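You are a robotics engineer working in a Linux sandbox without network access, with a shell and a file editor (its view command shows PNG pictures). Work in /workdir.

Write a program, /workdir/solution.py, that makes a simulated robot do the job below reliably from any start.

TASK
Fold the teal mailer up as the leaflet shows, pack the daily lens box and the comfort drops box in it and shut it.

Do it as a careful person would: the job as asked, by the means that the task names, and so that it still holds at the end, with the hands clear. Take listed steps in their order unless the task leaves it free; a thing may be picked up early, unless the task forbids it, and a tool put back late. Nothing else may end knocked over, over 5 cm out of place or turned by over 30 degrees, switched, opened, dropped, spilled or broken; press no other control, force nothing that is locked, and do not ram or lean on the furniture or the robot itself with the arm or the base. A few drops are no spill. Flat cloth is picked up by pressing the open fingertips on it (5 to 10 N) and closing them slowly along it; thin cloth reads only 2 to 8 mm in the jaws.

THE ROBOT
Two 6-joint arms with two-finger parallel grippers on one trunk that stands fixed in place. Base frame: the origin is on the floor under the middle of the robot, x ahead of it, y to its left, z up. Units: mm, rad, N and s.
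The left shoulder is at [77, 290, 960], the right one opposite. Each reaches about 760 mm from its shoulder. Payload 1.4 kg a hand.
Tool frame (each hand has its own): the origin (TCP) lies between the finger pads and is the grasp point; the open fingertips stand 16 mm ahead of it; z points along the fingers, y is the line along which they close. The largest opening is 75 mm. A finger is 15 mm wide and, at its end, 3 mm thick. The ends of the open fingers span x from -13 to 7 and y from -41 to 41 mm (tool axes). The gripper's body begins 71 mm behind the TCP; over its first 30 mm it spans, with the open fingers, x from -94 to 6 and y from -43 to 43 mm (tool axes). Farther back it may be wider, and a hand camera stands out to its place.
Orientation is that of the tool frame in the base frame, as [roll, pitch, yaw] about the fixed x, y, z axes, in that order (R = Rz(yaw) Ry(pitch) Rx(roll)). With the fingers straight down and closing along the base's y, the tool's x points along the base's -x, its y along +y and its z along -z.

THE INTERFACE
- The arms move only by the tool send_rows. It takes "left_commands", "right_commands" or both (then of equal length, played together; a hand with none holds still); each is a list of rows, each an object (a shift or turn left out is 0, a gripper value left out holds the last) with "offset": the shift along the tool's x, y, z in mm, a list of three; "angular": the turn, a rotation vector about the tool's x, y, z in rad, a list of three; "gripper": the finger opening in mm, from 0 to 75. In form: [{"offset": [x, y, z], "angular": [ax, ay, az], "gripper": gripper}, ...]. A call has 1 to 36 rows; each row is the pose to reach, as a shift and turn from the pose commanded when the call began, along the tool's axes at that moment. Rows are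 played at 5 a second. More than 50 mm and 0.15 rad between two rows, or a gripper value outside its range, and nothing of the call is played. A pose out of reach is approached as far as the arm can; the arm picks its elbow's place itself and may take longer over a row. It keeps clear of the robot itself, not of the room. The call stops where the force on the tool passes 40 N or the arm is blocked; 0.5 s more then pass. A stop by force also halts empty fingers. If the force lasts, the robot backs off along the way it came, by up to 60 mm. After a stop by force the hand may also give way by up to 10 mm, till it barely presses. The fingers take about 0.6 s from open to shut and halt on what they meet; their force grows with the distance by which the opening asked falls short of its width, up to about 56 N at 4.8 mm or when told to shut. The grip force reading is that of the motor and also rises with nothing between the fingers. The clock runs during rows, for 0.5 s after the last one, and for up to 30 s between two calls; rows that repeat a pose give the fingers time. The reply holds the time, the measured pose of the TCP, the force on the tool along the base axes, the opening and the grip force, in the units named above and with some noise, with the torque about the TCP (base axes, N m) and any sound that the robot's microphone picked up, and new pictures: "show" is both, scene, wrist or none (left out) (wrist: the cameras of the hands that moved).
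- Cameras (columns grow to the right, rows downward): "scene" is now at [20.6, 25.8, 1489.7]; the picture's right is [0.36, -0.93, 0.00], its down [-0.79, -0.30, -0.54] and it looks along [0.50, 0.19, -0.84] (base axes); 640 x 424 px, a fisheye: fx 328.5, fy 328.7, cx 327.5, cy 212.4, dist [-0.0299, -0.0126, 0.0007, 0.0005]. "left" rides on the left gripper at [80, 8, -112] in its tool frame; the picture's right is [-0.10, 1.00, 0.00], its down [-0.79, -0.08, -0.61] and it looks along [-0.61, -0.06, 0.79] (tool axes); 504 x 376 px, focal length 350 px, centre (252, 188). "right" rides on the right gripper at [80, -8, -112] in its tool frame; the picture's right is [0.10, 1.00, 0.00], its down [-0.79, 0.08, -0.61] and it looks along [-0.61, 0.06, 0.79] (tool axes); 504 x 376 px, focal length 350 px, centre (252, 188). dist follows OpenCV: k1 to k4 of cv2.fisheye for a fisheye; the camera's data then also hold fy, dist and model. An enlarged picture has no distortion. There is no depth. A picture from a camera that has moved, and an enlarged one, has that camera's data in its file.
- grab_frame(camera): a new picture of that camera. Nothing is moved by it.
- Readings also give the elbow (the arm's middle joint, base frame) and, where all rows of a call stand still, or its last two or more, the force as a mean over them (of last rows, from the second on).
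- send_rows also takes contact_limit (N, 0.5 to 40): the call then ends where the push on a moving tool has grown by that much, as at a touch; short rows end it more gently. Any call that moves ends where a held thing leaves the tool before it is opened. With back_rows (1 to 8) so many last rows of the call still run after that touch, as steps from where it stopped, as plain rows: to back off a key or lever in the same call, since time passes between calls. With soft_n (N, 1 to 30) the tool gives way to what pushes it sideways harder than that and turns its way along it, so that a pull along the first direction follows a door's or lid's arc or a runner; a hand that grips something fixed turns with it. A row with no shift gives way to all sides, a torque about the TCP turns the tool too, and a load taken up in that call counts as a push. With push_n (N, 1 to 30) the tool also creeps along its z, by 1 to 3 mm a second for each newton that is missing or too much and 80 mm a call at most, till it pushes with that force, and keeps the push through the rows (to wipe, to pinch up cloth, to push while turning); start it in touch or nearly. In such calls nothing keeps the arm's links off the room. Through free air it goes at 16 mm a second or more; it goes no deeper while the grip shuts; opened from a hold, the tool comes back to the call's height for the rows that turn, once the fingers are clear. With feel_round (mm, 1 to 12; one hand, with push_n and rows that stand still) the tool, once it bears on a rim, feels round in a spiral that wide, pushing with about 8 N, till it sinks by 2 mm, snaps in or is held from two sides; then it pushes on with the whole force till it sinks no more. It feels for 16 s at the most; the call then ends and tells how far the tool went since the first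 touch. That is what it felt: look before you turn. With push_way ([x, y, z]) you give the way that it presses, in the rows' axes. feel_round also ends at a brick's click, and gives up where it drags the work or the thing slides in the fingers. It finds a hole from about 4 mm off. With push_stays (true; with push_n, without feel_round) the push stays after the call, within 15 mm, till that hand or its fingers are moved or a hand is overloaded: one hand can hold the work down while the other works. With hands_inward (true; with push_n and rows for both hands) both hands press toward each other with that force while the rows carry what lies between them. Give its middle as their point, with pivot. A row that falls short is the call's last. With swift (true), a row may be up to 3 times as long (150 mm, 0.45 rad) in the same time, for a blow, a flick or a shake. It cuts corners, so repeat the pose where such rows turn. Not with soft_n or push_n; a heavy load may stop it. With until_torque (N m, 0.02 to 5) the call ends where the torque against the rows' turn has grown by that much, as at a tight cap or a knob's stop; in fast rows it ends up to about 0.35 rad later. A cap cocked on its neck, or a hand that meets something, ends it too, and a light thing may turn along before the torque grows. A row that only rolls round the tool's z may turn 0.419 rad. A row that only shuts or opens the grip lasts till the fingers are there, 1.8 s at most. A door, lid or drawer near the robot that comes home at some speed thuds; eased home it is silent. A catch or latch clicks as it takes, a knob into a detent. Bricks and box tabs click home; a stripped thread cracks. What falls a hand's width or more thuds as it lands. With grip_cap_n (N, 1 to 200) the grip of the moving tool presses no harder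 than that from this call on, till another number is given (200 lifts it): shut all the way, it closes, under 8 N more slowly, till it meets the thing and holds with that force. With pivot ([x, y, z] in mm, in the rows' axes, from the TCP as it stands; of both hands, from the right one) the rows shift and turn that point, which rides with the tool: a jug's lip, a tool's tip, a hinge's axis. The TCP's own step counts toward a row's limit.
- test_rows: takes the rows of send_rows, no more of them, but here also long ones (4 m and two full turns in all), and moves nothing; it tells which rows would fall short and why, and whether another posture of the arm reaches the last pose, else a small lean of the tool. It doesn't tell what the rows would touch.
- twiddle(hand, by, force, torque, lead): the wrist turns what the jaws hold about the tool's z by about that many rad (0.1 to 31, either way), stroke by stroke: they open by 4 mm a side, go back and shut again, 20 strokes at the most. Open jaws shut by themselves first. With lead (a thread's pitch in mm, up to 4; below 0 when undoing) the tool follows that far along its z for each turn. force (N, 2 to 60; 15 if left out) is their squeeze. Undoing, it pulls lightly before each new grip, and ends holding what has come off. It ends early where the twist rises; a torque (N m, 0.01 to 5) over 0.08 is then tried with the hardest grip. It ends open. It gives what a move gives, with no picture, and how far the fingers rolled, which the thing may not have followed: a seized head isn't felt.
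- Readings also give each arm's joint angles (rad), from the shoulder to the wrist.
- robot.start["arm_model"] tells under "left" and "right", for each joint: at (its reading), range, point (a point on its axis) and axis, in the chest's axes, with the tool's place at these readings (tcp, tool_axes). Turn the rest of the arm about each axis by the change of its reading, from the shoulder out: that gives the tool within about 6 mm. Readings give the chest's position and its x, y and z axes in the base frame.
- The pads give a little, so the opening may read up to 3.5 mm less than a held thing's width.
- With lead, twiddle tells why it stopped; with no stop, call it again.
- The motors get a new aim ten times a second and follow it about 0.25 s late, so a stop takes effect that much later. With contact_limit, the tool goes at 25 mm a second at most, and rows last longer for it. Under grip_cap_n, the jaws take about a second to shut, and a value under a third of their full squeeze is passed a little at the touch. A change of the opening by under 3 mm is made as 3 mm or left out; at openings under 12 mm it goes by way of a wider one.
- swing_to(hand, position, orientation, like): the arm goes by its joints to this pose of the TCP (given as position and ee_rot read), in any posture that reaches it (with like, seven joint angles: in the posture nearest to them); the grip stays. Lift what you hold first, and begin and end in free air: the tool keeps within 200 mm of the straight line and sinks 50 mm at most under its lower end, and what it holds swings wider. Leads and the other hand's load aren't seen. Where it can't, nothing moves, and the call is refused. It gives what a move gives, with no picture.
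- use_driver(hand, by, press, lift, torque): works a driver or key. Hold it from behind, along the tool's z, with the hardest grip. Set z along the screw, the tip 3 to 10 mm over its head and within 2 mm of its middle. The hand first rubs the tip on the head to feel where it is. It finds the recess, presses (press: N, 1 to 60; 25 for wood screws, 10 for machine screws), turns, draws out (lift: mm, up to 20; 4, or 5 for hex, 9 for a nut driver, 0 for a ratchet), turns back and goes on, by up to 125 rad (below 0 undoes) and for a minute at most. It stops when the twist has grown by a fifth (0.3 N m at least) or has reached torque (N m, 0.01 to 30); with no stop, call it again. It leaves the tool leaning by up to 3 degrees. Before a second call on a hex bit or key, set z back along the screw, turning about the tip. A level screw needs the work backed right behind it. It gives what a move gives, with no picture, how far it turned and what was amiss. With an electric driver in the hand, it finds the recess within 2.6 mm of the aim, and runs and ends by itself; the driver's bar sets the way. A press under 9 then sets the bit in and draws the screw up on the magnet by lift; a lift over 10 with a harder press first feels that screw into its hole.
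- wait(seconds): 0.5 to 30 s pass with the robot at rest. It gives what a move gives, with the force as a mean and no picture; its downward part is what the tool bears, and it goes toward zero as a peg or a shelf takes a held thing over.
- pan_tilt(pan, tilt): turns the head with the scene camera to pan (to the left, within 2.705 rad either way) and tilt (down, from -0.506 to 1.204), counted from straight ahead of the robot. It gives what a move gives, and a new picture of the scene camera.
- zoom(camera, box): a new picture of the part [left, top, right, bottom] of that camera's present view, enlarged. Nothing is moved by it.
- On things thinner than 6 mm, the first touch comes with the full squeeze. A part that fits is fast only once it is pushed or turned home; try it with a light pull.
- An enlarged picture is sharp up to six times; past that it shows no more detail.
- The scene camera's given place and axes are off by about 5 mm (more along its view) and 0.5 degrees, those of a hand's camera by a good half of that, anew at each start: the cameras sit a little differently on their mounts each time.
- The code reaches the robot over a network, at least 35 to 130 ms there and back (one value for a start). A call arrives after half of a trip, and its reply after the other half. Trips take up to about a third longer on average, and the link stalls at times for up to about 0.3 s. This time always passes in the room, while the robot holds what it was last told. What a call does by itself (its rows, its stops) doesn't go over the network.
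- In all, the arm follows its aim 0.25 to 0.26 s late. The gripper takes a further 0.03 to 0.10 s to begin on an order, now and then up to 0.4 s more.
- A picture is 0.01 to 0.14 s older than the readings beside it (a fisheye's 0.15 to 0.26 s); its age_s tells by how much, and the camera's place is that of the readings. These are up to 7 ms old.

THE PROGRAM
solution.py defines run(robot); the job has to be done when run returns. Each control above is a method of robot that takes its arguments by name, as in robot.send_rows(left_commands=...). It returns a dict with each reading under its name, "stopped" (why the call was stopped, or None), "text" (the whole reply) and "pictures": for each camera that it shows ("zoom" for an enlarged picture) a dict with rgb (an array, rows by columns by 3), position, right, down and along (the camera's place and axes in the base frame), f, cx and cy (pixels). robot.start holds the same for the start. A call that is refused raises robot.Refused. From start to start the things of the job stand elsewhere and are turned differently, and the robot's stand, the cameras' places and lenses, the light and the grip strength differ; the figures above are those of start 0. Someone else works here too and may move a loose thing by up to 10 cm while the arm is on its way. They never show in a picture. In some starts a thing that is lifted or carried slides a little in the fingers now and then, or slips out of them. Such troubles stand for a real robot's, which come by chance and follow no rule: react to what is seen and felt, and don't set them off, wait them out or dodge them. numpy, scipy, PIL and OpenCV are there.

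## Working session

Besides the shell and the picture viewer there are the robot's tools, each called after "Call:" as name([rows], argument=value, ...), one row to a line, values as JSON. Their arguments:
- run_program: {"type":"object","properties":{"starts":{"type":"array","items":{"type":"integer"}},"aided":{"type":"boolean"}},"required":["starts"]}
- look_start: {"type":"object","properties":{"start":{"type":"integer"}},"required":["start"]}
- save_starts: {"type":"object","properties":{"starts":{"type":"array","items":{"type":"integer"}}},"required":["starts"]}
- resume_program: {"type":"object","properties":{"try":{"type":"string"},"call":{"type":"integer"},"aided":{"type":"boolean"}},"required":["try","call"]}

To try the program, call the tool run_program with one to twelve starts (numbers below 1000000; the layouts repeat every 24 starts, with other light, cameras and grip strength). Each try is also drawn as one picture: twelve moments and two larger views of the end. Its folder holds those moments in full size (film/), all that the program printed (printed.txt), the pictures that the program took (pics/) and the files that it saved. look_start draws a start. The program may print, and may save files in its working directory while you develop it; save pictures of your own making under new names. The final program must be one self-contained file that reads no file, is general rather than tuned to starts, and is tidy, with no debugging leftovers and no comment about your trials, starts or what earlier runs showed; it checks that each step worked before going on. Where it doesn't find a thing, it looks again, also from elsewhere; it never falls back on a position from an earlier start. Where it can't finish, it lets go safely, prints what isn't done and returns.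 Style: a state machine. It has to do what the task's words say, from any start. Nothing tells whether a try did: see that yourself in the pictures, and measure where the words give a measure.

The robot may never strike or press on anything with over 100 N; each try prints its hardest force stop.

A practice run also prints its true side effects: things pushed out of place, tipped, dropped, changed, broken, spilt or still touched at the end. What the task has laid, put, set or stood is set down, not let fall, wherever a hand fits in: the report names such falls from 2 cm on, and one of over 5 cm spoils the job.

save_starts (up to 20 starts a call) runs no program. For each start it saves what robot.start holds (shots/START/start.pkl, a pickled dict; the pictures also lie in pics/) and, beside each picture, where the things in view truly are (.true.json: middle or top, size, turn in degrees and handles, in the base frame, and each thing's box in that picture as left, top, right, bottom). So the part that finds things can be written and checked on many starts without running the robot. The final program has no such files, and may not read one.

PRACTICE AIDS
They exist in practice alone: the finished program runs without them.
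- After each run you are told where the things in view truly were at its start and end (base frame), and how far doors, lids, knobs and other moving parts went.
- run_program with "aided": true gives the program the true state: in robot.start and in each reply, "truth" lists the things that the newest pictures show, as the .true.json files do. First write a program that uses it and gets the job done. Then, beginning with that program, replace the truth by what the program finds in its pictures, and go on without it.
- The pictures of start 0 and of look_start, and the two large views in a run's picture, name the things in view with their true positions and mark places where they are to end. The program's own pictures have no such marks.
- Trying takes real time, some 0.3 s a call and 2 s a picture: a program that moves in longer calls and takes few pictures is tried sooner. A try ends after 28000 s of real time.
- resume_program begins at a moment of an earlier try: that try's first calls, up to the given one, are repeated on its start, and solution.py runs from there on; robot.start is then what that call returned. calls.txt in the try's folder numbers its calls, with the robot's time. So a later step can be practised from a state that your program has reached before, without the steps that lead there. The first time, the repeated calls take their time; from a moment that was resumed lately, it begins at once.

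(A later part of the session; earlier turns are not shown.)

```bash
cd /workdir; cat src/62_close.py src/70_machine.py
```

```text
    # ------------------------------------------------------------ packing

    def inside_lid(self, side, angle, push=0.0):
        """The hand of that side with its fingertips against the inner face of the lid."""
        spot, inward = outer_face('lid', {'back': 90, 'lid': angle}, 200, 35)
        axes = leaning(*(np.interp(angle, [-45, -20, 0], row) for row in ([-30, -25, -21], [55, 61, 70], [160, 158, 155])))
        return self.on_side(Way(touching(spot + CARD * inward, axes, -inward), 0, -inward * push), side)

    def open_lid(self):
        """Bends the lid back, out of the wrists' way."""
        side = self.roomier_side(lambda side: [self.inside_lid(side, angle).pose for angle in (14, -42)])
        rig, worker, holder = self.rig, self.hands[side], self.hands[-side]
        self.hold_front(holder)
        self.travel(worker, self.inside_lid(side, 14).pose, 0)
        self.expect({'lid': -16})
        rig.strive(worker, [self.inside_lid(side, angle, np.clip(-angle / 4, 0, 3)) for angle in steps(7, -42, 7)], 6, stride=3)
        self.note('opened')
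        rig.wait(3)
        rig.ease(worker, [self.inside_lid(side, angle) for angle in steps(-42, 0, 7)])
        self.park(worker)
        self.let_go_front(holder)

    def in_the_way(self, product, pose):
        """Whether a product that lies there would hinder the blank or the hands."""
        corners = pose.map(np.array(list(combinations((-0.5, 0.5), (-0.5, 0.5), [0]))) * product.size)
        near = np.linalg.norm(corners - self.mailer.pose.p, axis=1).min() < 250 and not self.latched
        return near or np.abs(self.bench.local(corners)[:, 1]).min() < 335

    def pick_up(self, product):
        """Takes a product by its long sides. Returns the hand, and the tool's pose in the product's frame."""
        rig, lying = self.rig, self.find(product)
        hand = self.hands[1 if lying.p[1] > self.bench.p[1] else -1]
        for _ in range(3):
            grasp = max((GRASP, Pose(np.zeros(3), turn(Z, 180)).then(GRASP)),
                        key=lambda grasp: joint_margin(hand.side, lying.then(grasp).shifted(Z * 70)))
            self.hover(hand, lying.then(grasp), 75, 70)
            rig.settle(hand)
            seen = find_product(product, self.eyes.from_hand(hand))
            if seen is not None and np.dot(seen.gap(lying), [1, 100]) < 25:
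                break
            self.park(hand)
            lying = self.find(product)
        else:
            raise Trouble(f'the {product.name} does not show under the hand')
        pose = seen.then(grasp)
        rig.go({hand: [Way(pose.shifted(Z * 30)), Way(pose)]}, pace=15)
        rig.settle(hand, tolerance=1.5)
        self.carried = (hand, [pose.shifted(Z * 20), pose])
        rig.set_grip(hand, 0, newtons=10)
        rig.wait(1)
        self.check_grip(product)
        self.lying[product] = seen
        return hand, grasp

    def check_grip(self, product):
        self.note('grip')
        if abs(self.carried[0].width + 1.5 - product.size[1]) > 6:
            self.carried = None
            raise Trouble(f'the {product.name} is not between the fingers')

    def carry(self, product, poses):
        hand, way_back = self.carried
        for pose in poses:
            self.rig.move(hand, pose, pace=25)
            self.check_grip(product)
            way_back.insert(0, pose)

    def set_down(self, product, pose, rise):
        rig, hand = self.rig, self.carried[0]
        rig.move(hand, pose.shifted(Z * 8), pace=15)
        rig.settle(hand)
        rig.move(hand, pose, pace=4, hold=1)
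        self.note('down')
        self.carried = None
        rig.set_grip(hand, product.size[1] + 9)
        self.lift(hand, by=Z * rise)

    def move_aside(self, product):
        """Lays a product on the nearest free spot that is out of the way."""
        hand, grasp = self.pick_up(product)
        clutter, lying = stacked(self.clutter), self.lying[product]
        spots = [on_table(x, self.bench.p[1] + hand.side * v, 0 if grasp is GRASP else 180)
                 for x, v in combinations(steps(self.edge.p[0] + 80, 440, 20), (385, 405, 425, 445))]
        spots = [spot for spot in spots if not self.in_the_way(product, spot)
                 and distances(clutter, spot.map(np.outer((-40, 0, 40), X))).min() > 55]
        if not spots:
            raise Trouble(f'there is no room for the {product.name}')
        spot = min(spots, key=lambda spot: np.linalg.norm(spot.p - [350, lying.p[1], TABLE]))
        self.carry(product, [pose.then(grasp).shifted(Z * 16) for pose in (lying, spot)])
        self.lying[product] = spot
        self.set_down(product, spot.then(grasp), 35)

    def floor(self):
        """How high over the table the next product is to lie in the mailer."""
        return CARD + sum(product.size[2] for product in self.packed)

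    def pack(self, product):
        """Sets a product down in the mailer, on those that are in it."""
        hand, _ = self.pick_up(product)

        def at(u, v, z, yaw=-90):
            return self.mailer.pose.then(Pose(np.array([u, v * hand.side, z]), turn(Z, yaw * hand.side))).then(GRASP)

        self.carry(product, [hand.aim.pose.shifted(Z * 16), at(-5, 215, 16, 0), at(-5, 190, 85), at(4, 0, 85)])
        self.rig.settle(hand)
        self.confirm()
        self.note('over', hand.name)
        self.set_down(product, at(4, 0, self.floor()), 80 - self.floor())

    def lies_inside(self, product):
        seen = find_product(product, self.eyes.from_head(self.mailer.pose.at(0, 0, self.floor()), 110), TABLE + self.floor())
        return seen is not None and (np.abs(self.mailer.pose.local(seen.p))[:2] < (28, 32)).all()

    # ------------------------------------------------------------ wings and tuck

    def behind_wing(self, side, angle, push=0.0):
        """The hand of that side with its fingertips against the outer face of a wing."""
        axes = leaning(*(np.interp(angle, [-30, 0, 40, 80, 115, 150], row) for row in WING_LEANS))
        spot, inward = outer_face(('wing', 1), {'back': 90, 'lid': self.mailer.angles['lid'], ('wing', 1): max(angle, 0)}, 176, 114)
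        return self.on_side(Way(touching(spot + min(angle, 0) * 0.7 * inward, axes, inward), 0, inward * push), side)

    def crease_wing(self, side):
        """Folds a wing far in, so that it springs back to about square."""
        rig, worker, holder = self.rig, self.hands[side], self.hands[-side]
        self.hold_front(holder)
        start = self.behind_wing(side, -30).pose
        self.travel(worker, start.shifted(self.way(0, 30 * side, 5)), 0)
        rig.move(worker, start, pace=15)
        self.expect({('wing', side): 85})
        rig.go({worker: [self.behind_wing(side, angle, np.clip(angle / 6, 0, 3)) for angle in steps(-30, 20, 8)]})
        rig.strive(worker, [self.behind_wing(side, angle, 4) for angle in steps(28, 152, 8)], 9, stride=3)
        self.note('over')
        rig.wait(6)
        rig.ease(worker, [self.behind_wing(side, angle) for angle in steps(150, 60, 8)])
        self.lift(worker, by=self.way(-5, 30 * side, 10))
        self.let_go_front(holder)

    def astride_tuck(self, side, lid, tuck):
        """The hand of that side with a corner of the tuck between its fingers."""
        frame = Mailer(ORIGIN, {'back': 90, 'lid': lid, 'tuck': tuck}).frames()['tuck']
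        return self.placed(frame.then(placing(np.array([250, 48, CARD / 2]), pointing([-sind(32), -cosd(32), 0], Z))), side)

    def crease_tuck(self):
        """Pinches the tuck and bends it in, then draws the lid upright by it."""
        side = self.roomier_side(lambda side: [self.astride_tuck(side, self.mailer.angles['lid'], 0)])
        rig, worker, holder = self.rig, self.hands[side], self.hands[-side]
        self.hold_front(holder)
        lid, first = self.mailer.angles['lid'], self.mailer.angles['tuck']
        pose = self.astride_tuck(side, lid, first)
        self.travel(worker, pose.shifted(self.way(0, 36 * side, 0)), 45)
        rig.move(worker, pose, pace=15)
        rig.settle(worker)
        rig.set_grip(worker, 0)
        self.note('pinched')
        self.expect({'lid': -5, 'tuck': 55})
        rig.strive(worker, [Way(self.astride_tuck(side, *angles)) for angles in between((lid, first), (-25, 102), 8)[1:]], 6, stride=4)
        self.note('bent')
        rig.wait(2)
        rig.strive(worker, [Way(self.astride_tuck(side, -25 + 31 * share, 102 - 40 * share)) for share in steps(0.2, 1, 0.2)], 6, stride=3)
        self.note('up')
        rig.wait(5)
        rig.ease(worker, [Way(self.astride_tuck(side, 6 - 12 * share, 62 - 7 * share)) for share in steps(0, 1, 0.25)])
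        rig.set_grip(worker, 40)
        self.lift(worker, by=self.way(0, 45 * side, 0))
        self.let_go_front(holder)

    # ------------------------------------------------------------ shutting

    def astride_corner(self, side, lid, tuck, reach, push=0.0):
        """The hand of that side with one fingertip on the tuck, so far from its crease, and the other on or over the lid."""
        angles = {'back': 90, 'lid': lid, 'tuck': tuck}
        on_tuck, on_lid = outer_face('tuck', angles, 219.5 + reach, -15)[0], outer_face('lid', angles, 117.5 + LID_REACH, -15)[0]
        span = on_lid - on_tuck
        tilt, grip = max(np.degrees(np.arctan2(span[2], span[0])), -6), np.linalg.norm(span)
        push = push * np.array([np.interp(lid, [30, 60], [-0.5, 1.5]), 0, -3.5])
        return self.on_side(Way(placing(on_tuck, across_lid(tilt), (7, -grip / 2, 16)), grip, push), side)

    def on_lid(self, side, lid, tilt, grip):
        """The hand of that side with its far fingertip on the lid."""
        spot, inward = outer_face('lid', {'back': 90, 'lid': lid}, 117.5 + LID_REACH, -15)
        return self.on_side(Way(placing(spot, across_lid(tilt), (7, grip / 2, 16)), grip, 3 * inward), side)

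    def behind_back_wall(self, side, push=0.0):
        """The hand of that side with its fingertips behind the back wall."""
        return self.on_side(Way(touching(np.array([55.5, 15, 50]), leaning(-97, 68, 180), -X), 0, -X * push), side)

    def shut_lid(self):
        """Swings the lid down with its tuck bent far enough to pass inside the front wall, and presses it home."""
        side = 1 if self.mailer.pose.p[1] > 0 else -1
        rig, worker, helper = self.rig, self.hands[side], self.hands[-side]
        lid, tuck = self.mailer.angles['lid'], self.mailer.angles['tuck']
        start, stop = self.astride_corner(side, lid, tuck, 25), self.behind_back_wall(-side).pose
        self.travel(helper, stop.shifted(self.way(25, -40 * side, 10)), 0)
        self.hover(worker, start.pose, start.grip)
        self.confirm()
        rig.go({helper: [Way(stop.shifted(self.way(8, 0, 0))), Way(stop.shifted(self.way(1, 0, 0)))]}, pace=12)
        rig.move(worker, start.pose.shifted(Z * 5), pace=12)
        rig.settle(worker, helper)
        self.expect({'lid': 40, 'tuck': 57})
        for a, b in pairs([(lid, tuck, 25), *((max(angle, lid + 2 + 2 * i), *rest) for i, (angle, *rest) in enumerate(LID_WAY))]):
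            corners = between(a, b, 4)
            rig.strive(worker, [self.astride_corner(side, *corner, min((corner[0] - lid) / 12, 1)) for corner in corners], 8,
                       helper=[self.behind_back_wall(-side, np.interp(corner[0], [43, 58], [0, 1])) for corner in corners])
            self.note('%d,%d' % b[:2])
        rig.go({worker: [self.on_lid(side, *corner) for corner in ((68, 32, 38), (70, 18, 46), (72, 8, 54))],
                helper: [Way(stop)]}, pace=4)
        self.note('in')
        rig.strive(worker, [self.on_lid(side, angle, 8, 54) for angle in steps(74, 92, 3)], 12)
        self.note('pressed')
        rig.wait(12)
        self.former = {}
        self.expect({'lid': 91, 'tuck': 88})
        self.lift(worker, by=self.way(-10, 30 * side, 110))
        self.lift(helper, by=self.way(25, -40 * side, 10))


# ---------------------------------------------------------------- the state machine

TRIES_A_STEP, MISHAPS_IN_A_ROW = 4, 6

Step = namedtuple('Step', 'name done work')


def steps_of(job):
    """The steps in their order, each with whether the latest look shows it to be done."""
    yield Step('survey the table', job.bench is not None, job.survey)
    angles, shut = job.mailer.angles, job.mailer.angles['lid'] > 85
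    sides = {1: 'left', -1: 'right'}
    for product in PRODUCTS:
        if product in job.lying and len(job.latched) < 2:
            yield Step(f'lay the {product.name} aside', not job.in_the_way(product, job.lying[product]), partial(job.move_aside, product))
    yield Step('raise the back wall', angles['back'] > 28, job.raise_back_wall)
    yield Step('fold the front wall up', angles['front'] > 76, job.crease_front_wall)
    yield Step('bring the mailer within reach', np.dot(job.mailer.pose.gap(job.bench), [1, 150]) < 22 or angles['lid'] > 20,
               job.bring_to_bench)
    yield Step('fold the back wall up', angles['back'] > 70, job.crease_back_wall)
    for side, name in sides.items():
        yield Step(f'fold the {name} ears in', min(angles['front ear', side], angles['back ear', side]) > EAR_FOLDED,
                   partial(job.crease_ears, side))
    for side, name in sides.items():
        yield Step(f'roll the {name} side wall in', side in job.latched, partial(job.roll_side_wall, side))
    yield Step('bend the lid back', angles['lid'] < -6 or len(job.packed) == 2, job.open_lid)
    for product in PRODUCTS:
        yield Step(f'pack the {product.name}', product in job.packed, partial(job.pack, product))
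    for side, name in sides.items():
        yield Step(f'bend the {name} wing in', angles['wing', side] > 74 or angles['lid'] > 20, partial(job.crease_wing, side))
    yield Step('bend the tuck', angles['tuck'] > 42 or shut, job.crease_tuck)
    yield Step('shut the lid', shut, job.shut_lid)


class Machine:
    """Looks, chooses the first step that is not done, carries it out, and looks again. Each state returns the next."""

    def __init__(self, job):
        self.job, self.step, self.tries, self.mishaps = job, None, Counter(), 0

    def choose(self):
        self.step = next((step for step in steps_of(self.job) if not step.done), None)
        if self.step is None:
            print('Done: the mailer is folded, packed and shut.')
            return None
        self.tries[self.step.name] += 1
        return self.work if self.tries[self.step.name] <= TRIES_A_STEP else self.give_up

    def work(self):
        print('Step:', self.step.name)
        self.step.work()
        self.mishaps = 0
        return self.inspect

    def inspect(self):
        self.job.take_stock()
        return self.choose

    def recover(self):
        self.job.back_off()
        if self.job.bench is None:
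            return self.choose
        self.job.look()
        return self.inspect

    def give_up(self):
        with suppress(Trouble, self.job.rig.robot.Refused):
            self.job.back_off()
            self.job.park()
        print('Not done:', self.step.name, 'and what comes after it.')

    def run(self):
        state = self.choose
        while state:
            try:
                state = state()
            except (Trouble, self.job.rig.robot.Refused) as trouble:
                print('Trouble:', trouble)
                self.mishaps += 1
                state = self.recover if self.mishaps < MISHAPS_IN_A_ROW else self.give_up


def run(robot):
    Machine(Job(robot)).run()
```

```bash
cd /workdir; cat src/40_vision.py src/45_things.py src/50_eyes.py
```

```text
# ---------------------------------------------------------------- seeing

MAP_CORNER = np.array([-120, -222])


def panel_map():
    """For each square millimetre of the flat blank, the index of its panel, or -1."""
    labels = np.full((444, 400), -1, np.int16)
    for index, panel in enumerate(PANELS.values()):
        cv2.fillPoly(labels, [np.round((panel.outline - MAP_CORNER) * 16).astype(np.int32)], index, shift=4)
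    return labels


PANEL_MAP = panel_map()


def panel_at(points):
    columns, rows = np.clip(np.round(points[..., :2] - MAP_CORNER), 0, (399, 443)).astype(int).T
    return PANEL_MAP[rows, columns].T


def rim_pieces(length=6.0):
    """The panels' rims in short pieces: panel, middle, half its run, the way out, and whether it is a cut edge."""
    pieces = []
    for index, panel in enumerate(PANELS.values()):
        sense = np.sign(cv2.contourArea(panel.outline.astype(np.float32), oriented=True))
        for a, b in zip(panel.outline, np.roll(panel.outline, -1, axis=0)):
            count = max(1, round(np.linalg.norm(b - a) / length))
            run = np.array([*(b - a) / count, 0])
            out = sense * unit(cross(run, Z))
            for middle in np.array([*a, CARD / 2]) + run * (np.arange(count)[:, None] + 0.5):
                pieces.append((index, middle, run / 2, out, panel_at(middle + 1.2 * out) in (-1, index)))
    return [np.array(column) for column in zip(*pieces)]


RIM_PANEL, RIM_MIDDLE, RIM_RUN, RIM_OUT, RIM_CUT = rim_pieces()


def sample(image, pixels):
    pixels = pixels.astype(np.float32).reshape(len(pixels), -1, 2)
    return cv2.remap(image, pixels, None, cv2.INTER_LINEAR, borderMode=cv2.BORDER_REPLICATE)


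def fill(image, polygons, value):
    for polygon in np.round(np.clip(polygons, -4000, 4000) * 16).astype(np.int32):
        cv2.fillPoly(image, [polygon], value, shift=4)


class Picture:
    """A picture without distortion, with its colours taken relative to the grey table."""

    def __init__(self, data, pose):
        self.pose, self.f, self.centre = pose, data['f'], np.array([data['cx'], data['cy']])
        rgb = cv2.GaussianBlur(data['rgb'].astype(np.float32), (0, 0), 0.7)
        self.clear = np.ones(rgb.shape[:2], np.float32)
        grid = np.mgrid[0:rgb.shape[1]:8, 0:rgb.shape[0]:8].reshape(2, -1).T
        colours, ahead = rgb[grid[:, 1], grid[:, 0]], self.on_level(grid, TABLE)[:, 0]
        grey = (colours.min(1) > 0.6 * colours.max(1)) & (colours.min(1) > 45) & (ahead > 310) & (ahead < 750)
        self.rgb = rgb / (np.median(colours[grey], axis=0) if grey.sum() > 50 else np.float32(rgb.mean()))
        red, green, blue = cv2.split(self.rgb)
        self.tint = np.minimum(green, 1.1 * blue) - red
        self.teal = np.clip((self.tint - 0.3 * green) / (green + 0.06) / 0.3, -1, 1)       # 0 where it is too dark to tell

    def project(self, points):
        local = self.pose.local(points)
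        return self.centre + self.f * local[..., :2] / np.maximum(local[..., 2:], 1)

    def on_level(self, pixels, height):
        """Where the rays through some pixels come to a height."""
        rays = np.append((pixels - self.centre) / self.f, np.ones_like(pixels[..., :1]), axis=-1) @ self.pose.R.T
        return self.pose.p + rays * (height - self.pose.p[2]) / np.minimum(rays[..., 2:], -1e-3)

    def blank_out(self, centres, radii):
        """Marks what some balls may hide."""
        for pixel, depth, radius in zip(self.project(centres), self.pose.local(centres)[:, 2], radii):
            if depth > 2 * radius + 10:
                cv2.circle(self.clear, pixel.astype(int).tolist(), int(self.f * (radius + 8) / depth), 0, -1)


class Sight:
    """How the mailer would look in a picture: teal but for its cut edges."""

    def __init__(self, mailer, picture):
        self.picture, self.frames = picture, list(mailer.frames().values())
        self.origins, self.axes = (np.array(column) for column in zip(*self.frames))
        self.middle, self.run, self.out, self.normal = (
            np.einsum('nij,nj->ni', self.axes[RIM_PANEL], vectors) for vectors in (RIM_MIDDLE, RIM_RUN, RIM_OUT, RIM_OUT * 0 + Z))
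        self.middle += self.origins[RIM_PANEL]

    def in_view(self, points):
        """Which of the points on the rims no other panel hides."""
        eye = self.picture.pose.p
        eyes, rays = ((eye - self.origins)[:, None] @ self.axes), (points - eye) @ self.axes
        share = (CARD / 2 - eyes[..., 2]) / np.where(rays[..., 2] == 0, 1e-9, rays[..., 2])
        panels = np.arange(len(PANELS))[:, None]
        crossed = (panel_at(eyes + rays * share[..., None]) == panels) & (share > 0) & (share < 0.996)
        return ~(crossed & (panels != RIM_PANEL)).any(0)

    def facing(self, directions):
        return ((self.picture.pose.p - self.middle) * directions).sum(1) > 0

    def image(self):
        image = np.zeros(self.picture.teal.shape, np.float32)
        for frame, panel in zip(self.frames, PANELS.values()):
            faces = [np.insert(panel.outline, 2, level, axis=1) for level in (0, CARD)]
            fill(image, self.picture.project(frame.map(np.array(faces))), 1)
        shown = RIM_CUT & self.facing(self.out) & self.in_view(self.middle)
        sides = [self.middle + along * self.run + up * self.normal for along, up in ((1, 1), (1, -1), (-1, -1), (-1, 1))]
        fill(image, self.picture.project(np.stack(sides, axis=1)[shown]), 0)
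        return image

    def borders(self):
        """Where teal should end: panels, places on the flat blank, and the way out of the teal in the picture."""
        image, picture, found = self.image(), self.picture, []
        for face in (1, -1):
            points = self.middle + face * CARD / 2 * self.normal
            pixels = picture.project(points)
            run = picture.project(points + self.run) - pixels
            length = np.linalg.norm(run, axis=1, keepdims=True) + 1e-9
            across = run[:, ::-1] * [1, -1] / length
            step = sample(image, pixels - 1.8 * across) - sample(image, pixels + 1.8 * across)
            inside = ((pixels > 3) & (pixels < np.array(image.shape[::-1]) - 4)).all(1)
            keep = ((np.abs(step) > 0.6) & (length > 0.7) & (sample(picture.clear, pixels) > 0.99))[:, 0] & inside
            keep &= (self.facing(face * self.normal) | self.facing(self.out)) & self.in_view(points)
            found.append((RIM_PANEL[keep], RIM_MIDDLE[keep] + face * CARD / 2 * Z, (across * np.sign(step))[keep]))
        return [np.concatenate(column) for column in zip(*found)]


def nearest_fall(image, pixels, ways, reach):
    """How far along each way the image falls most steeply, and by how much."""
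    offsets = np.arange(-reach - 1, reach + 1.1, 0.5)
    profiles = sample(image, pixels[:, None] + offsets[:, None] * ways[:, None])
    falls, offsets, rows = profiles[:, :-4] - profiles[:, 4:], offsets[2:-2], np.arange(len(pixels))
    best = np.clip(np.argmax(falls * (1 - 0.4 * np.abs(offsets) / reach), axis=1), 1, len(offsets) - 2)
    before, top, after = (falls[rows, best + k] for k in (-1, 0, 1))
    return offsets[best] + 0.5 * np.clip(0.5 * (before - after) / np.minimum(before - 2 * top + after, -1e-3), -1, 1), top


def locate(mailer, picture, reach, turns):
    """The mailer slid by up to some pixels, and turned by one of some angles, to where it covers most teal."""
    def small(image):
        return cv2.resize(image, None, fx=0.25, fy=0.25, interpolation=cv2.INTER_AREA)

    evidence, choices = np.pad(small(picture.teal * picture.clear), reach // 4), []
    for angle in turns:
        turned = mailer.nudged(np.array([0, 0, 0, 0, 0, angle]))
        _, score, _, place = cv2.minMaxLoc(cv2.matchTemplate(evidence, small(Sight(turned, picture).image()), cv2.TM_CCORR))
        choices.append((score, angle, 4 * (np.array(place) - reach // 4)))
    _, angle, shift = max(choices, key=lambda choice: choice[0])
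    middle = np.mean([block[0].p for block in mailer.blocks()], axis=0)
    return mailer.nudged(np.array([*picture.on_level(picture.project(middle) + shift, middle[2]) - middle, 0, 0, angle]))


def scan_creases(mailer, picture, spans):
    """Tries each crease of {name: (least, most)} over its span, in turn, and keeps the angle that fits best."""
    evidence = cv2.GaussianBlur(picture.teal * picture.clear, (0, 0), 1.5) * (800 / picture.f) ** 2
    for name, span in spans.items():
        choices = [mailer.folded({name: angle}) for angle in steps(*span, 3.5)]
        mailer = max(choices, key=lambda choice, was=mailer.angles[name]: (
            np.vdot(Sight(choice, picture).image(), evidence) - 1.5 * abs(choice.angles[name] - was)))
    return mailer


def refine(mailer, picture, creases, leeway, reaches, sharp=False):
    """Draws the mailer's borders on to the picture's. Returns it, and the share of its borders that were found."""
    change, leeway = np.zeros(6 + len(creases)), np.array([*leeway, *[6.0] * len(creases)])
    for reach in reaches:
        panels, places, ways = Sight(mailer.nudged(change, creases), picture).borders()
        if len(panels) < 20:
            return mailer, 0.0

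        def pixels(change):
            origins, axes = (np.array(column)[panels] for column in zip(*mailer.nudged(change, creases).frames().values()))
            return picture.project(origins + np.einsum('nij,nj->ni', axes, places))

        here = pixels(change)
        gaps, falls = nearest_fall(3 * picture.tint if sharp else picture.teal, here, ways, reach)
        slopes = np.column_stack([((pixels(change + 0.1 * e) - here) * ways).sum(1) / 0.1 for e in np.eye(len(change))])
        step, scale = np.zeros(len(change)), max(reach / 4, 0.7)
        for _ in range(5):
            weights = (falls > 0.25) / (scale ** 2 + (gaps - slopes @ step) ** 2) / 4
            step = np.linalg.solve(slopes.T * weights @ slopes + np.diag(leeway ** -2.0), slopes.T * weights @ gaps - change / leeway ** 2)
        change = change + step
    return mailer.nudged(change, creases), np.mean((falls > 0.25) & (np.abs(gaps - slopes @ step) < 2))




def fit(mailer, picture, spans, leeway):
    """The mailer as a picture shows it, near its given pose and with creases within their spans, and the share found."""
    mailer = locate(mailer, picture, 24, (-3, 0, 3))
    mailer = refine(mailer, picture, [], leeway, (12, 8))[0]
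    return refine(scan_creases(mailer, picture, spans), picture, list(spans), leeway, (10, 6, 4, 3, 3))


Product = namedtuple('Product', 'name size colour')
LENS = Product('daily lens box', (108, 52, 20), lambda red, green, blue: np.minimum(blue, 2 * red) - green)
DROPS = Product('comfort drops box', (90, 45, 19), lambda red, green, blue: green - np.maximum(red, blue))
PRODUCTS = (LENS, DROPS)


def print_probes(size):
    """Points on a product's coloured print, each with its share of the area as a vector square to the face."""
    length, width, height = size
    points, areas = [], []
    for low, high, normal in (((-0.5, 0.14, 1), (0.5, 0.5, 1), Z), ((-0.5, -0.5, 1), (0.5, -0.46, 1), Z),
                              ((-0.5, -0.5, 0.64), (0.5, -0.5, 1), -Y), ((-0.5, 0.5, 0), (0.5, 0.5, 1), Y),
                              ((-0.5, -0.5, 0), (-0.5, 0.5, 1), -X), ((0.5, -0.5, 0), (0.5, 0.5, 1), X)):
        span = np.subtract(high, low) * size
        counts = np.maximum(np.round(span / 2), 1).astype(int)
        points.append(np.multiply(low, size) + (np.indices(counts).reshape(3, -1).T + 0.5) * span / counts)
        areas.append(np.tile(normal * span[span > 0].prod() / counts.prod(), (counts.prod(), 1)))
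    return np.vstack(points), np.vstack(areas)


def find_product(product, picture, level=TABLE):
    """The pose of a product that lies flat at some height, with its x along its length. None if it does not show."""
    vivid = product.colour(*cv2.split(picture.rgb)) / (picture.rgb.max(2) + 0.1)
    evidence = cv2.morphologyEx(np.clip((vivid - 0.17) / 0.1, -1, 1), cv2.MORPH_CLOSE, np.ones((3, 3))) * picture.clear
    points, areas = print_probes(product.size)

    def posed(x):
        return Pose(np.array([x[0], x[1], level]), turn(Z, x[2]))

    def shown(x):
        pose = posed(x)
        return picture.project(pose.map(points)), np.maximum(areas @ unit(pose.local(picture.pose.p)), 0)

    def cover(x):
        pixels, weights = shown(x)
        return weights @ sample(evidence, pixels)[:, 0]

    def centred(spot, yaw):
        pixels, weights = shown([*spot[:2], yaw])
        return np.array([*(2 * spot - picture.on_level(weights @ pixels / weights.sum(), spot[2]))[:2], yaw])

    _, _, stats, middles = cv2.connectedComponentsWithStats(np.uint8(cv2.dilate(evidence, np.ones((5, 5))) > 0))
    spots = picture.on_level(middles[1:][np.argsort(-stats[1:, cv2.CC_STAT_AREA])[:3]], level + product.size[2])
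    guesses = sorted((centred(spot, yaw) for spot in spots for yaw in range(0, 360, 10)), key=cover)[-4:]
    best = max((climb(cover, guess, (8, 4, 2, 1, 0.5)) for guess in guesses), key=cover, default=None)
    return posed(best) if best is not None and cover(best) > 0.3 * shown(best)[1].sum() else None


def climb(score, x, strides):
    """The nearest peak of a function, found in ever smaller strides."""
    for stride in strides:
        for _ in range(12):
            best = max([x, *(x + stride * np.eye(len(x))), *(x - stride * np.eye(len(x)))], key=score)
            if best is x:
                break
            x = best
    return x


def find_edge(picture):
    """The table's front edge, where its dark side gives way to its top, with x pointing inward. None if it does not show."""
    across, along = np.arange(205, 360, 0.5), np.arange(-260, 261, 8.0)
    grid = np.stack(np.broadcast_arrays(across[:, None], along, 0), axis=-1)
    light, choices = np.log(picture.rgb.mean(2) + 0.02), []
    for yaw in steps(-8, 8, 0.25):
        profiles = sample(light, picture.project(on_table(0, 0, yaw).map(grid)))
        rises = np.percentile(profiles[6:] - profiles[:-6], 35, axis=1)
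        choices.append((rises.max(), across[np.argmax(rises) + 3], yaw))
    rise, distance, yaw = max(choices)
    return on_table(distance * cosd(yaw), distance * sind(yaw), yaw) if rise > 0.1 else None


def find_clutter(picture):
    """Blocks over everything round the work that is of a warm colour and so is neither table, mailer nor product."""
    cells = np.array(list(combinations(range(330, 700, 30), range(-660, 661, 30), [TABLE])))
    red, _, blue = sample(cv2.blur(picture.rgb, (9, 9)), picture.project(cells))[:, 0].T
    return [(ORIGIN.shifted(cell + Z * 32), [15, 15, 32]) for cell in cells[red - blue > 0.25 * red + 0.03]]
HEAD_TILT = 1.15
VIEW_RAY = np.array([-0.42, -0.04, 0.91])       # what the left hand's camera sees above the fingers, in tool axes
VIEWS_AN_ARM = 10

# One look at the flat blank from a hand: the joints' readings, and the camera's pose in the blank's frame.
Bearing = namedtuple('Bearing', 'hand joints blank camera')


class Eyes:
    """Takes pictures and places them in the frame in which the hands work."""

    def __init__(self, rig):
        self.rig, self.robot = rig, rig.robot
        self.fix = ORIGIN       # takes the scene camera from its given pose to its true one
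        self.scene = rig.take(self.robot.pan_tilt(pan=0.0, tilt=HEAD_TILT))['pictures']['scene']

    def picture(self, data, pose):
        picture = Picture(data, pose)
        for hand in self.rig.hands.values():
            picture.blank_out(*arm_balls(hand.side, hand.joints(hand.pose()), max(hand.width, 0)))
        return picture

    def from_head(self, points, margin):
        """An enlarged picture of some points and of so many mm round them."""
        scene, local = self.scene, self.fix.then(given_pose(self.scene)).local(np.reshape(points, (-1, 3)))
        sideways = np.linalg.norm(local[:, :2], axis=1, keepdims=True) + 1e-9
        pixels = [scene['cx'], scene['cy']] + scene['f'] * local[:, :2] / sideways * np.arctan2(sideways, local[:, 2:])
        middle = (pixels.min(0) + pixels.max(0)) / 2
        half = max(np.ptp(pixels, axis=0).max() / 2 + margin * scene['f'] / 750, 54)
        box = np.clip([middle - half, middle + half], 0, scene['rgb'].shape[1::-1])
        data = self.robot.zoom(camera='scene', box=box.ravel().tolist())['pictures']['zoom']
        return self.picture(data, self.fix.then(given_pose(data)))

    def overview(self):
        return self.from_head([(240, -480, TABLE), (240, 480, TABLE), (720, 0, TABLE)], 10)

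    def from_hand(self, hand):
        data = self.robot.grab_frame(camera=hand.name)['pictures'][hand.name]
        return self.picture(data, hand.pose().then(hand.mount))

    def level(self, seen):
        """Corrects the scene camera so that a pose seen on the table comes to lie on it."""
        self.fix = levelled(seen).then(seen.inverted()).then(self.fix)

    def bearing(self, hand, blank):
        """Finds the flat blank in the picture of a hand that stands still. None if it does not show well."""
        picture, leeway = self.from_hand(hand), (25, 25, 20, 4, 4, 4)
        seen = locate(Mailer(blank), picture, 72, (-6, -3, 0, 3, 6))
        seen = refine(seen, picture, [], leeway, (24, 16, 10, 6), sharp=True)[0]
        seen, share = refine(seen, picture, [], leeway, (4, 3, 3), sharp=True)
        if share > 0.8 and len(Sight(seen, picture).borders()[0]) > 90:
            return Bearing(hand, hand.joints(hand.reading), blank, seen.pose.inverted().then(picture.pose))
        return None

    def calibrate(self, bearings):
        """Finds the joints' offsets, the cameras' mounts and the scene camera's shift that explain the bearings."""
        if min(sum(bearing.hand is hand for bearing in bearings) for hand in self.rig.hands.values()) < 6:
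            raise Trouble('the hands\' cameras saw too little of the blank')
        first, centre = {hand: 12 * i for i, hand in enumerate(self.rig.hands.values())}, bearings[0].blank
        spread = np.array([*([0.03] * 6 + [3] * 3 + [0.006] * 3) * 2, 8, 8, 0.6])

        def unpack(x, hand):
            x = x[first[hand]:]
            return x[:6], Pose(x[6:9], rotation(x[9:12])).then(hand.mount)

        def shift(x):
            return centre.then(Pose(np.array([x[24], x[25], 0]), turn(Z, x[26]))).then(centre.inverted())

        def misfits(x):
            rows = []
            for hand, q, blank, camera in bearings:
                offsets, mount = unpack(x, hand)
                borne, seen = forward(hand.side, q + offsets + sag(q)), shift(x).then(blank).then(camera).then(mount.inverted())
                rows.append([*borne.at(TIP) - seen.at(TIP), *200 * rotation_vector(borne.R @ seen.R.T)])
            return np.array(rows)

        x = spread * least_squares(lambda z: np.append(misfits(z * spread), 0.7 * z), np.zeros(27), loss='soft_l1').x
        if np.median(np.linalg.norm(misfits(x)[:, :3], axis=1)) > 3:
            raise Trouble('the views of the blank do not agree')
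        for hand in first:
            hand.offsets, hand.mount = unpack(x, hand)
        self.fix = shift(x).then(self.fix)


def calibration_views(side, blank):
    """Poses from which a hand sees the flat blank well, with its joints set as differently as can be."""
    views = []
    for toward, tilt, camera, distance in combinations((-90, -45, 0, 90, 180), (0, 20, 35, 50), range(60, 241, 30), (280, 380)):
        pose = placing(np.zeros(3), leaning(toward, tilt, camera), np.array([80, 8, -112]) + distance * VIEW_RAY)
        steep, pose = (pose.R @ VIEW_RAY)[2] < -0.55, pose.mirrored(side).shifted(blank.at(50, 0, 0))
        if steep and joint_margin(side, pose) > 0.15:
            centres, radii = arm_balls(side, inverse(side, pose), 0)
            low, high = (centres - radii[:, None]).min(0), (centres + radii[:, None]).max(0)
            if low[2] > TABLE + 90 and low[0] > 130 and high[0] < blank.p[0] + 230 and max(-low[1] * side, -high[1] * side) < 330 \
                    and (distances(stacked(TRUNK), centres) - radii).min() > 60:
                views.append(inverse(side, pose))
    views, chosen = np.array(views), [0]
    while len(chosen) < min(VIEWS_AN_ARM, len(views)):
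        chosen.append(np.argmax(np.linalg.norm(views[:, None] - views[chosen], axis=2).min(1)))
    return [forward(side, q) for q in sorted(views[chosen], key=lambda q: q[5])]
```

```bash
cd /workdir; cat dev/aid.py dev/mk.sh dev/ed.py dev/load.py dev/mock2.py; cat dev/s3.py
```

```text
# ======== dev harness
import pickle, traceback, json
np.set_printoptions(precision=1, suppress=True, linewidth=200)
CAL0={-1:([-8.1,-13.0,6.0,-23.8,-14.4,30.2],[-3.5,2.2,2.3,-6.9,-3.1,0.4]),1:([14.7,-6.8,2.9,-30.1,40.4,42.7],[0.7,0.1,-0.7,-3.7,-3.6,-1.8])}
def tname(n):
    n=n[12:]
    for w,s in (('left ',1),('right ',-1)):
        if n.startswith(w): return ({'outer wall':'outer','inner wall':'inner','wall top':'top','lid wing':'wing'}.get(n[len(w):],n[len(w):]),s)
    return {'front wall':'front','back wall':'back','tuck flap':'tuck'}.get(n,n)
def short(k): return k if isinstance(k,str) else 'LR'[k[1]<0]+''.join(w[0] for w in k[0].split())
def things(t): return (t.get('things',[]) if isinstance(t,dict) else t) or []
def pix(c,P):
    d=np.asarray(P,float)-c['position']; x,y,z=d@c['right'],d@c['down'],d@c['along']
    if c.get('model')=='fisheye':
        r=np.hypot(x,y)+1e-9; t=np.arctan2(r,z); k=c['dist']; td=t*(1+k[0]*t**2+k[1]*t**4+k[2]*t**6+k[3]*t**8)
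        return np.array([c['cx']+c['f']*td*x/r,c['cy']+c['fy']*td*y/r])
    return np.array([c['cx']+c['f']*x/z,c['cy']+c['f']*y/z])
def tpose(truth):
    t=[t for t in truth if t['name']=='teal mailer']
    if not t: return None,None
    t=t[0]; return Pose(np.array([*t['centre'][:2],740.]),turn(Z,(t['yaw']+180)%180-90)),t
PRODS=[]; DIGITS=0; QUIET=[]
def tline(truth):
    p,t=tpose(truth); s='' if t is None else 'M(%d,%d,%d) y%d t%d '%(*t['centre'],(t['yaw']+180)%180-90,t['tilt'])
    return s+' '.join(sorted('%s=%.*f'%(short(tname(t['name'])),DIGITS,t['now']) for t in truth if 'now' in t and abs(t['now'])>1.5 and not any(w in t['name'] for w in QUIET)))+''.join(' %s(%d,%d,%d) y%d t%d'%(t['name'][:5],*t['centre'],t['yaw'],t['tilt']) for t in truth if t['name'][:5] in PRODS)
LOG=[]; OUT=[]
def say(*a):
    OUT.append(' '.join(map(str,a)))
_print=print
def print(*a):
    say(*a)
    if a[0] in('Trouble:','Not done:') or str(a[0]).startswith('Done'): _print(str(OUT[-1])[:160])
class Wrap:
    def __init__(s,r,n=0): s.r=r; s.start=r.start; s.Refused=r.Refused; s.n=n; s.last=None
    def __getattr__(s,k):
        f=getattr(s.r,k)
        def g(**kw):
            s.n+=1; r=f(**kw)
            if k in('zoom','grab_frame'): s.last=(list(r['pictures'].values())[0],things(r.get('truth')))
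            return r
        return g
def plain(x):
    if isinstance(x,Product): return ('#prod',x.name)
    if isinstance(x,Pose): return ('#pose',x.p,x.R)
    if isinstance(x,Way): return ('#way',plain(x.pose),x.grip,x.push)
    if isinstance(x,Mailer): return ('#mailer',plain(x.pose),dict(x.angles))
    if isinstance(x,Hand): return ('#hand',x.side)
    if isinstance(x,dict): return {plain(k):plain(v) for k,v in x.items()}
    if isinstance(x,(list,tuple)): return type(x)(map(plain,x))
    return x.copy() if isinstance(x,np.ndarray) else x
def rich(x,hands=None):
    if isinstance(x,tuple) and x and isinstance(x[0],str) and x[0][:1]=='#':
        k=x[0]
        return {p.name:p for p in PRODUCTS}[x[1]] if k=='#prod' else Pose(*x[1:]) if k=='#pose' else Way(rich(x[1]),*x[2:]) if k=='#way' else hands[x[1]] if k=='#hand' else Mailer(rich(x[1]),x[2])
    if isinstance(x,dict): return {rich(k,hands):rich(v,hands) for k,v in x.items()}
    if isinstance(x,(list,tuple)): return type(x)(rich(v,hands) for v in x)
    return x
def now(t): return {tname(x['name']):x['now'] for x in t if 'now' in x and x['name'].startswith('teal')}
def sm(m,free): return 'M(%.0f,%.0f) y%.1f '%(*m.pose.p[:2],yaw_of(m.pose))+' '.join('%s=%.0f'%(short(k),m.angles[k]) for k in free)
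NOTES=True
class Dev(Job):
    def state(s):
        return plain(dict(job={k:v for k,v in vars(s).items() if k not in('rig','eyes','hands','robot')},hands={k:dict(vars(h)) for k,h in s.hands.items()},fix=s.eyes.fix,scene={k:(np.zeros(v.shape,bool) if k=='rgb' else v) for k,v in s.eyes.scene.items()} if not LOG else None,call=s.rig.robot.n,clock=s.rig.reply.get('clock')))
    def keep(s,tag,**k):
        pic,t=s.rig.robot.last or (None,[])
        if pic is not None and not isinstance(pic['rgb'],bytes): pic=dict(pic,rgb=cv2.imencode('.jpg',pic['rgb'][...,::-1],[cv2.IMWRITE_JPEG_QUALITY,96,cv2.IMWRITE_JPEG_SAMPLING_FACTOR,cv2.IMWRITE_JPEG_SAMPLING_FACTOR_444])[1].tobytes())
        LOG.append(dict(tag=tag,pic=pic,truth=t,state=s.state(),**plain(k))); return t
    def hl(s):
        return ' '.join('%s e%s F%s w%.1f'%(h.name[0],np.round(h.pose().at(TIP)-h.aim.pose.at(TIP)).astype(int),np.round(h.force).astype(int),h.width)+('' if not h.aim.push.any() else ' P%s'%np.round(h.aim.push).astype(int)) for h in s.hands.values() if np.linalg.norm(h.aim.pose.p-PARKED.mirrored(h.side).p)>5)
    def note(s,tag,cam=None):
        if not NOTES: return
        if tag in('grip','down','pinched'): return say('  .',tag,s.hl())
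        if cam: s.rig.robot.grab_frame(camera=cam)
        else: s.eyes.from_head(s.mailer.pose.at(20,0,50),200)
        t=s.keep(tag); say('  [%d] %s:'%(len(LOG)-1,tag),tline(t),'|',s.hl())
    def sightings(s,leeway):
        for i,(m,q) in enumerate(Job.sightings(s,leeway)):
            t=s.keep('look',seen=m,share=q,leeway=leeway); T,tt=tpose(t); a=now(t)
            say('  [%d] look%s q%.2f'%(len(LOG)-1,i or '',q),'M(%.0f,%.0f) y%.0f'%(*m.pose.p[:2],yaw_of(m.pose)),'' if T is None else 'err(%.0f,%.0f) %.1f t%d'%(*(m.pose.p-T.p)[:2],yaw_of(m.pose)-yaw_of(T),tt['tilt']),
                ' '.join('%s=%.0f%s'%(short(k),m.angles[k],'/%.0f'%a[k] if k in a else '') for k in m.angles if k in s.free or abs(a.get(k,m.angles[k])-m.angles[k])>4),s.hl())
            yield m,q
_fp=find_product
def find_product(product,picture,level=TABLE):
    r=_fp(product,picture,level)
    if 'D' in globals():
        t=[t for t in D.keep('find',seen=r,cam=picture.pose,level=level) if t['name']==product.name]
        was=D.lying.get(product)
        if r is None or was is None or r.gap(was)[0]>2.5: say('  [%d] find'%(len(LOG)-1),product.name[:5],'none' if r is None else '(%.0f,%.0f) y%.0f'%(*r.p[:2],yaw_of(r)),'true (%d,%d,%d) y%d t%d'%(*t[0]['centre'],t[0]['yaw'],t[0]['tilt']) if t else '')
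    return r
_take=Rig.take
def take(s,reply):
    t=[l[:150] for l in reply.get('text','').split('\n') if l.startswith('heard')]
    if t: say('  SOUND',t)
    if reply.get('stopped'): say('  STOP',reply['stopped'][:70])
    return _take(s,reply)
Rig.take=take
class DevMachine(Machine):
    stop=None
    def choose(s):
        s.job.keep('choose'); say('@%d [%d] t=%s'%(s.job.rig.robot.n,len(LOG)-1,s.job.rig.reply.get('clock'))); flush(False)
        r=Machine.choose(s)
        if s.step and s.stop and any(w in s.step.name for w in s.stop): return None
        return r
    def recover(s):
        say('  at',s.job.hl())
        if s.job.mailer: s.job.note('trouble')
        return Machine.recover(s)
    def work(s):
        try: return Machine.work(s)
        except Trouble as e: say('  from',[(f.name,f.lineno) for f in traceback.extract_tb(e.__traceback__)][2:6]); raise
def flush(all=True):
    open('log.txt','w').write('\n'.join(OUT)+'\n')
    if all: pickle.dump(LOG,open('log.pkl','wb'))
def restore(robot,run,i):
    L=pickle.load(open(glob.glob('/workdir/runs/%s*/log.pkl'%run)[0],'rb')); st=L[i]['state']; w=Wrap(robot,st['call'])
    d=Dev.__new__(Dev); d.rig=r=Rig.__new__(Rig); d.eyes=e=Eyes.__new__(Eyes); r.robot=e.robot=w; e.rig=r; r.clicks=0; r.reply=robot.start
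    r.left,r.right=Hand('left',1),Hand('right',-1); d.hands=r.hands={1:r.left,-1:r.right}
    for k,h in r.hands.items(): vars(h).update(rich(st['hands'][k]))
    vars(d).update(rich(st['job'],r.hands)); e.fix=rich(st['fix']); e.scene=L[0]['state']['scene']
    return d
import glob
RESUME=None; STOP=None
def work(d): m=DevMachine(d); m.stop=STOP; m.run()
def run(robot):
    global D
    D=d=restore(robot,*RESUME) if RESUME else Dev(Wrap(robot))
    try: work(d)
    except Exception as e:
        _print('ERR',[(f.name,f.lineno) for f in traceback.extract_tb(e.__traceback__)][1:],repr(e)[:500])
    finally: say('end t=%s'%d.rig.reply.get('clock')); flush()
#!/bin/bash
# usage: mk.sh  (overrides on stdin)
cd /workdir; cat > dev/work.py; cat src/[0-8]*.py dev/aid.py dev/work.py > solution.py; python3 -m py_compile solution.py; python3 -m pyflakes <(cat src/[0-8]*.py) 2>/dev/null | head
def sub(f,*pairs):
    f='/workdir/src/'+f if '/' not in f else f
    import glob; f=glob.glob(f+'*')[0]; s=open(f).read()
    for a,b in zip(pairs[::2],pairs[1::2]):
        assert a in s,(f,a)
        s=s.replace(a,b)
    open(f,'w').write(s)
def cut(f,a,b,new):
    import glob; f=glob.glob('/workdir/src/'+f+'*')[0]; s=open(f).read(); i=s.index(a); j=s.index(b,i) if b else len(s)
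    open(f,'w').write(s[:i]+new+s[j:])
import glob,pickle,time,sys,os
os.environ['OMP_NUM_THREADS']='1'
exec(''.join(open(f).read() for f in sorted(glob.glob('/workdir/src/[0-8]*.py')))+open('/workdir/dev/aid.py').read())
from PIL import Image
def log(run): return pickle.load(open(glob.glob(f'/workdir/runs/{run}*/log.pkl')[0],'rb'))
def given(d): return Pose(np.array(d['position'],float),Rotation.from_matrix(np.column_stack([d['right'],d['down'],d['along']])).as_matrix())
def overlay(m,p,crop=True,size=480):
    im=np.clip(255*(p.rgb/1.3)**0.7,0,255).astype(np.uint8); im=(im*(0.6+0.4*p.clear[...,None])).astype(np.uint8)
    pa,pl,w=Sight(m,p).borders(); F=list(m.frames().values()); px=p.project(np.array([F[k].at(x) for k,x in zip(pa,pl)]))
    c=(px.min(0)+px.max(0))/2; h=(px.max(0)-px.min(0)).max()/2+25; k=size/2/h
    im=cv2.warpAffine(im,np.array([[k,0,size/2-k*c[0]],[0,k,size/2-k*c[1]]]),(size,size))
    for q in (px-c)*k+size/2: cv2.circle(im,(int(q[0]*8),int(q[1]*8)),8,(255,0,0),-1,cv2.LINE_AA,3)
    return im
def grid(ims,cols=4,name='/workdir/pics/s.png'):
    ims=ims+[ims[0]*0]*(-len(ims)%cols); Image.fromarray(np.vstack([np.hstack(ims[i:i+cols]) for i in range(0,len(ims),cols)])).save(name)
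# dry run of the whole machine with a kinematic robot and perception that echoes the belief
import sys,io,contextlib,copy,collections
exec(''.join(open(f).read() for f in sorted(__import__('glob').glob('/workdir/src/[0-8]*.py')))); import pickle,time,traceback
src=open('/workdir/dev/mock.py').read(); ns=globals(); Rot=Rotation
exec(src[src.index('class Mock'):src.index('W={};')].replace("if min(g,b)<10:","if min(g,b)<6:").replace("if x.filename=='<string>'][2]","if x.filename=='<string>' and x.name in dir(Job) and x.name!='work'][0]").replace("s.st[h+'_width']=r['gripper']","s.st[h+'_width']=max(r['gripper'],J.held.get(h,0))"))
class K(Job):
    held={}
    def note(s,*a): pass
    def sight(s,leeway=None): return s.mailer
    def find(s,p): return s.lying.setdefault(p,s.P[p])
    def survey(s):
        for h in s.hands.values(): s.rig.anchor(h)
        s.park(); s.mailer=Mailer(s.M); y=np.clip(s.M.p[1],-BENCH_SHIFT,BENCH_SHIFT); s.edge=on_table(s.E,y,0); s.bench=on_table(max(BENCH_X,s.E+85),y,0); s.clutter=s.C
    def pick_up(s,p):
        global find_product
        find_product=lambda *a: s.lying[p]; s.eyes.from_hand=lambda h:None; return Job.pick_up(s,p)
    def check_grip(s,p): pass
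    def seat_tabs(s,h): Job.seat_tabs(s,h); return True
    def pack(s,p): Job.pack(s,p); s.inside=p
    def lies_inside(s,p): return getattr(s,'inside',None) is p
LAY={0:(289,(461,-58,4),(450,282,140),(468,-362,-164),(652,387),(617,-518)),1:(292,(483,-112,-28),(498,208,85),(438,-487,-11),(652,337),(640,-480)),3:(240,(421,-84,4),(383,257,-1),(427,-413,107),(602,337),(600,-500)),
 6:(299,(476,39,15),(433,411,13),(473,-291,-51),(652,487),(650,-400)),7:(305,(460,-26,-12),(481,321,100),(492,-336,144),(652,400),(650,-480)),9:(237,(433,83,2),(435,349,10),(412,-283,-123),(602,487),(620,-380)),10:(297,(473,-134,4),(481,179,-64),(479,-438,-124),(652,290),(650,-560)),11:(243,(413,138,5),(445,401,125),(424,-233,-119),(602,537),(644,-346))}
for n in map(int,sys.argv[1:]):
    e,M,a,b,c,d=LAY[n]; W={}; m=Mock(0); m.Refused=RuntimeError; J=K(m); J.E=e; J.M=on_table(*M); J.P={LENS:on_table(*a),DROPS:on_table(*b)}
    J.C=[(on_table(*c,0),[100,105,60]),(on_table(*d,0),[110,110,60]),(on_table(M[0]+340,0,0),[50,700,300])]
    o=io.StringIO(); t=time.time()
    class MM(Machine):
        def work(s):
            try: return Machine.work(s)
            except Trouble as e: print('Trouble from',s.step.name,[(f.name,f.lineno) for f in traceback.extract_tb(e.__traceback__)][2:5]); raise
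    try:
        with contextlib.redirect_stdout(o): MM(J).run()
    except Exception as e: print('ERR',[(f.name,f.lineno) for f in traceback.extract_tb(e.__traceback__)][3:],repr(e))
    L=o.getvalue().splitlines(); print(n,len([l for l in L if l[:4]=='Step']),'steps',round(m.t),'s; cpu',round(time.time()-t),[l for l in L if l[:4]!='Step'][:6],L[-1:],W,flush=True)
exec(open('/workdir/dev/load.py').read())
ims=[]
for n in (0,1,4,11):
    L=pickle.load(open(f'runs/052_start{n}/survey.pkl','rb')); c=[x for x in L if 'fix' in x][0]; fix=Pose(*c['fix'])
    print(n,[ (t['name'][:5],t['centre']) for t in L[0]['truth'] if 'box' in t['name'] or 'shirt' in t['name']])
    for i,pr in enumerate((LENS,DROPS)):
        out=[]
        for x in (L[0],[x for x in L if x['tag']=='prod'][i],[x for x in L if x['tag']=='hover'][i]):
            t=[t for t in x['truth'] if t['name']==pr.name][0]
            if x['tag']=='hover':
                q=inverse(pr.side,Pose(*x['hands'][pr.side][0])); o,m=c['cal'][pr.side]; P=forward(pr.side,q+o+sag(q)).then(Pose(*m))
            else: P=fix.then(given(x['pic']))
            t0=time.time(); f=find_product(pr,Picture(x['pic'],P))
            out.append(None if f is None else ((f.p[:2]-t['centre'][:2]).round(1).tolist(),round(float((yaw_of(f)-t['yaw']+180)%360-180),1),round(time.time()-t0,2)))
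        print(' ',pr.name[:5],out)
    x=[x for x in L if x['tag']=='edge'][0]; p=Picture(x['pic'],fix.then(given(x['pic'])))
    g=np.mgrid[350:200:-0.5,300:-300:-0.5]; im=cv2.remap(x['pic']['rgb'],p.project(np.stack([g[0],g[1],g[0]*0+740],-1)).astype(np.float32),None,cv2.INTER_CUBIC); ims.append(im)
grid(ims,1)
```

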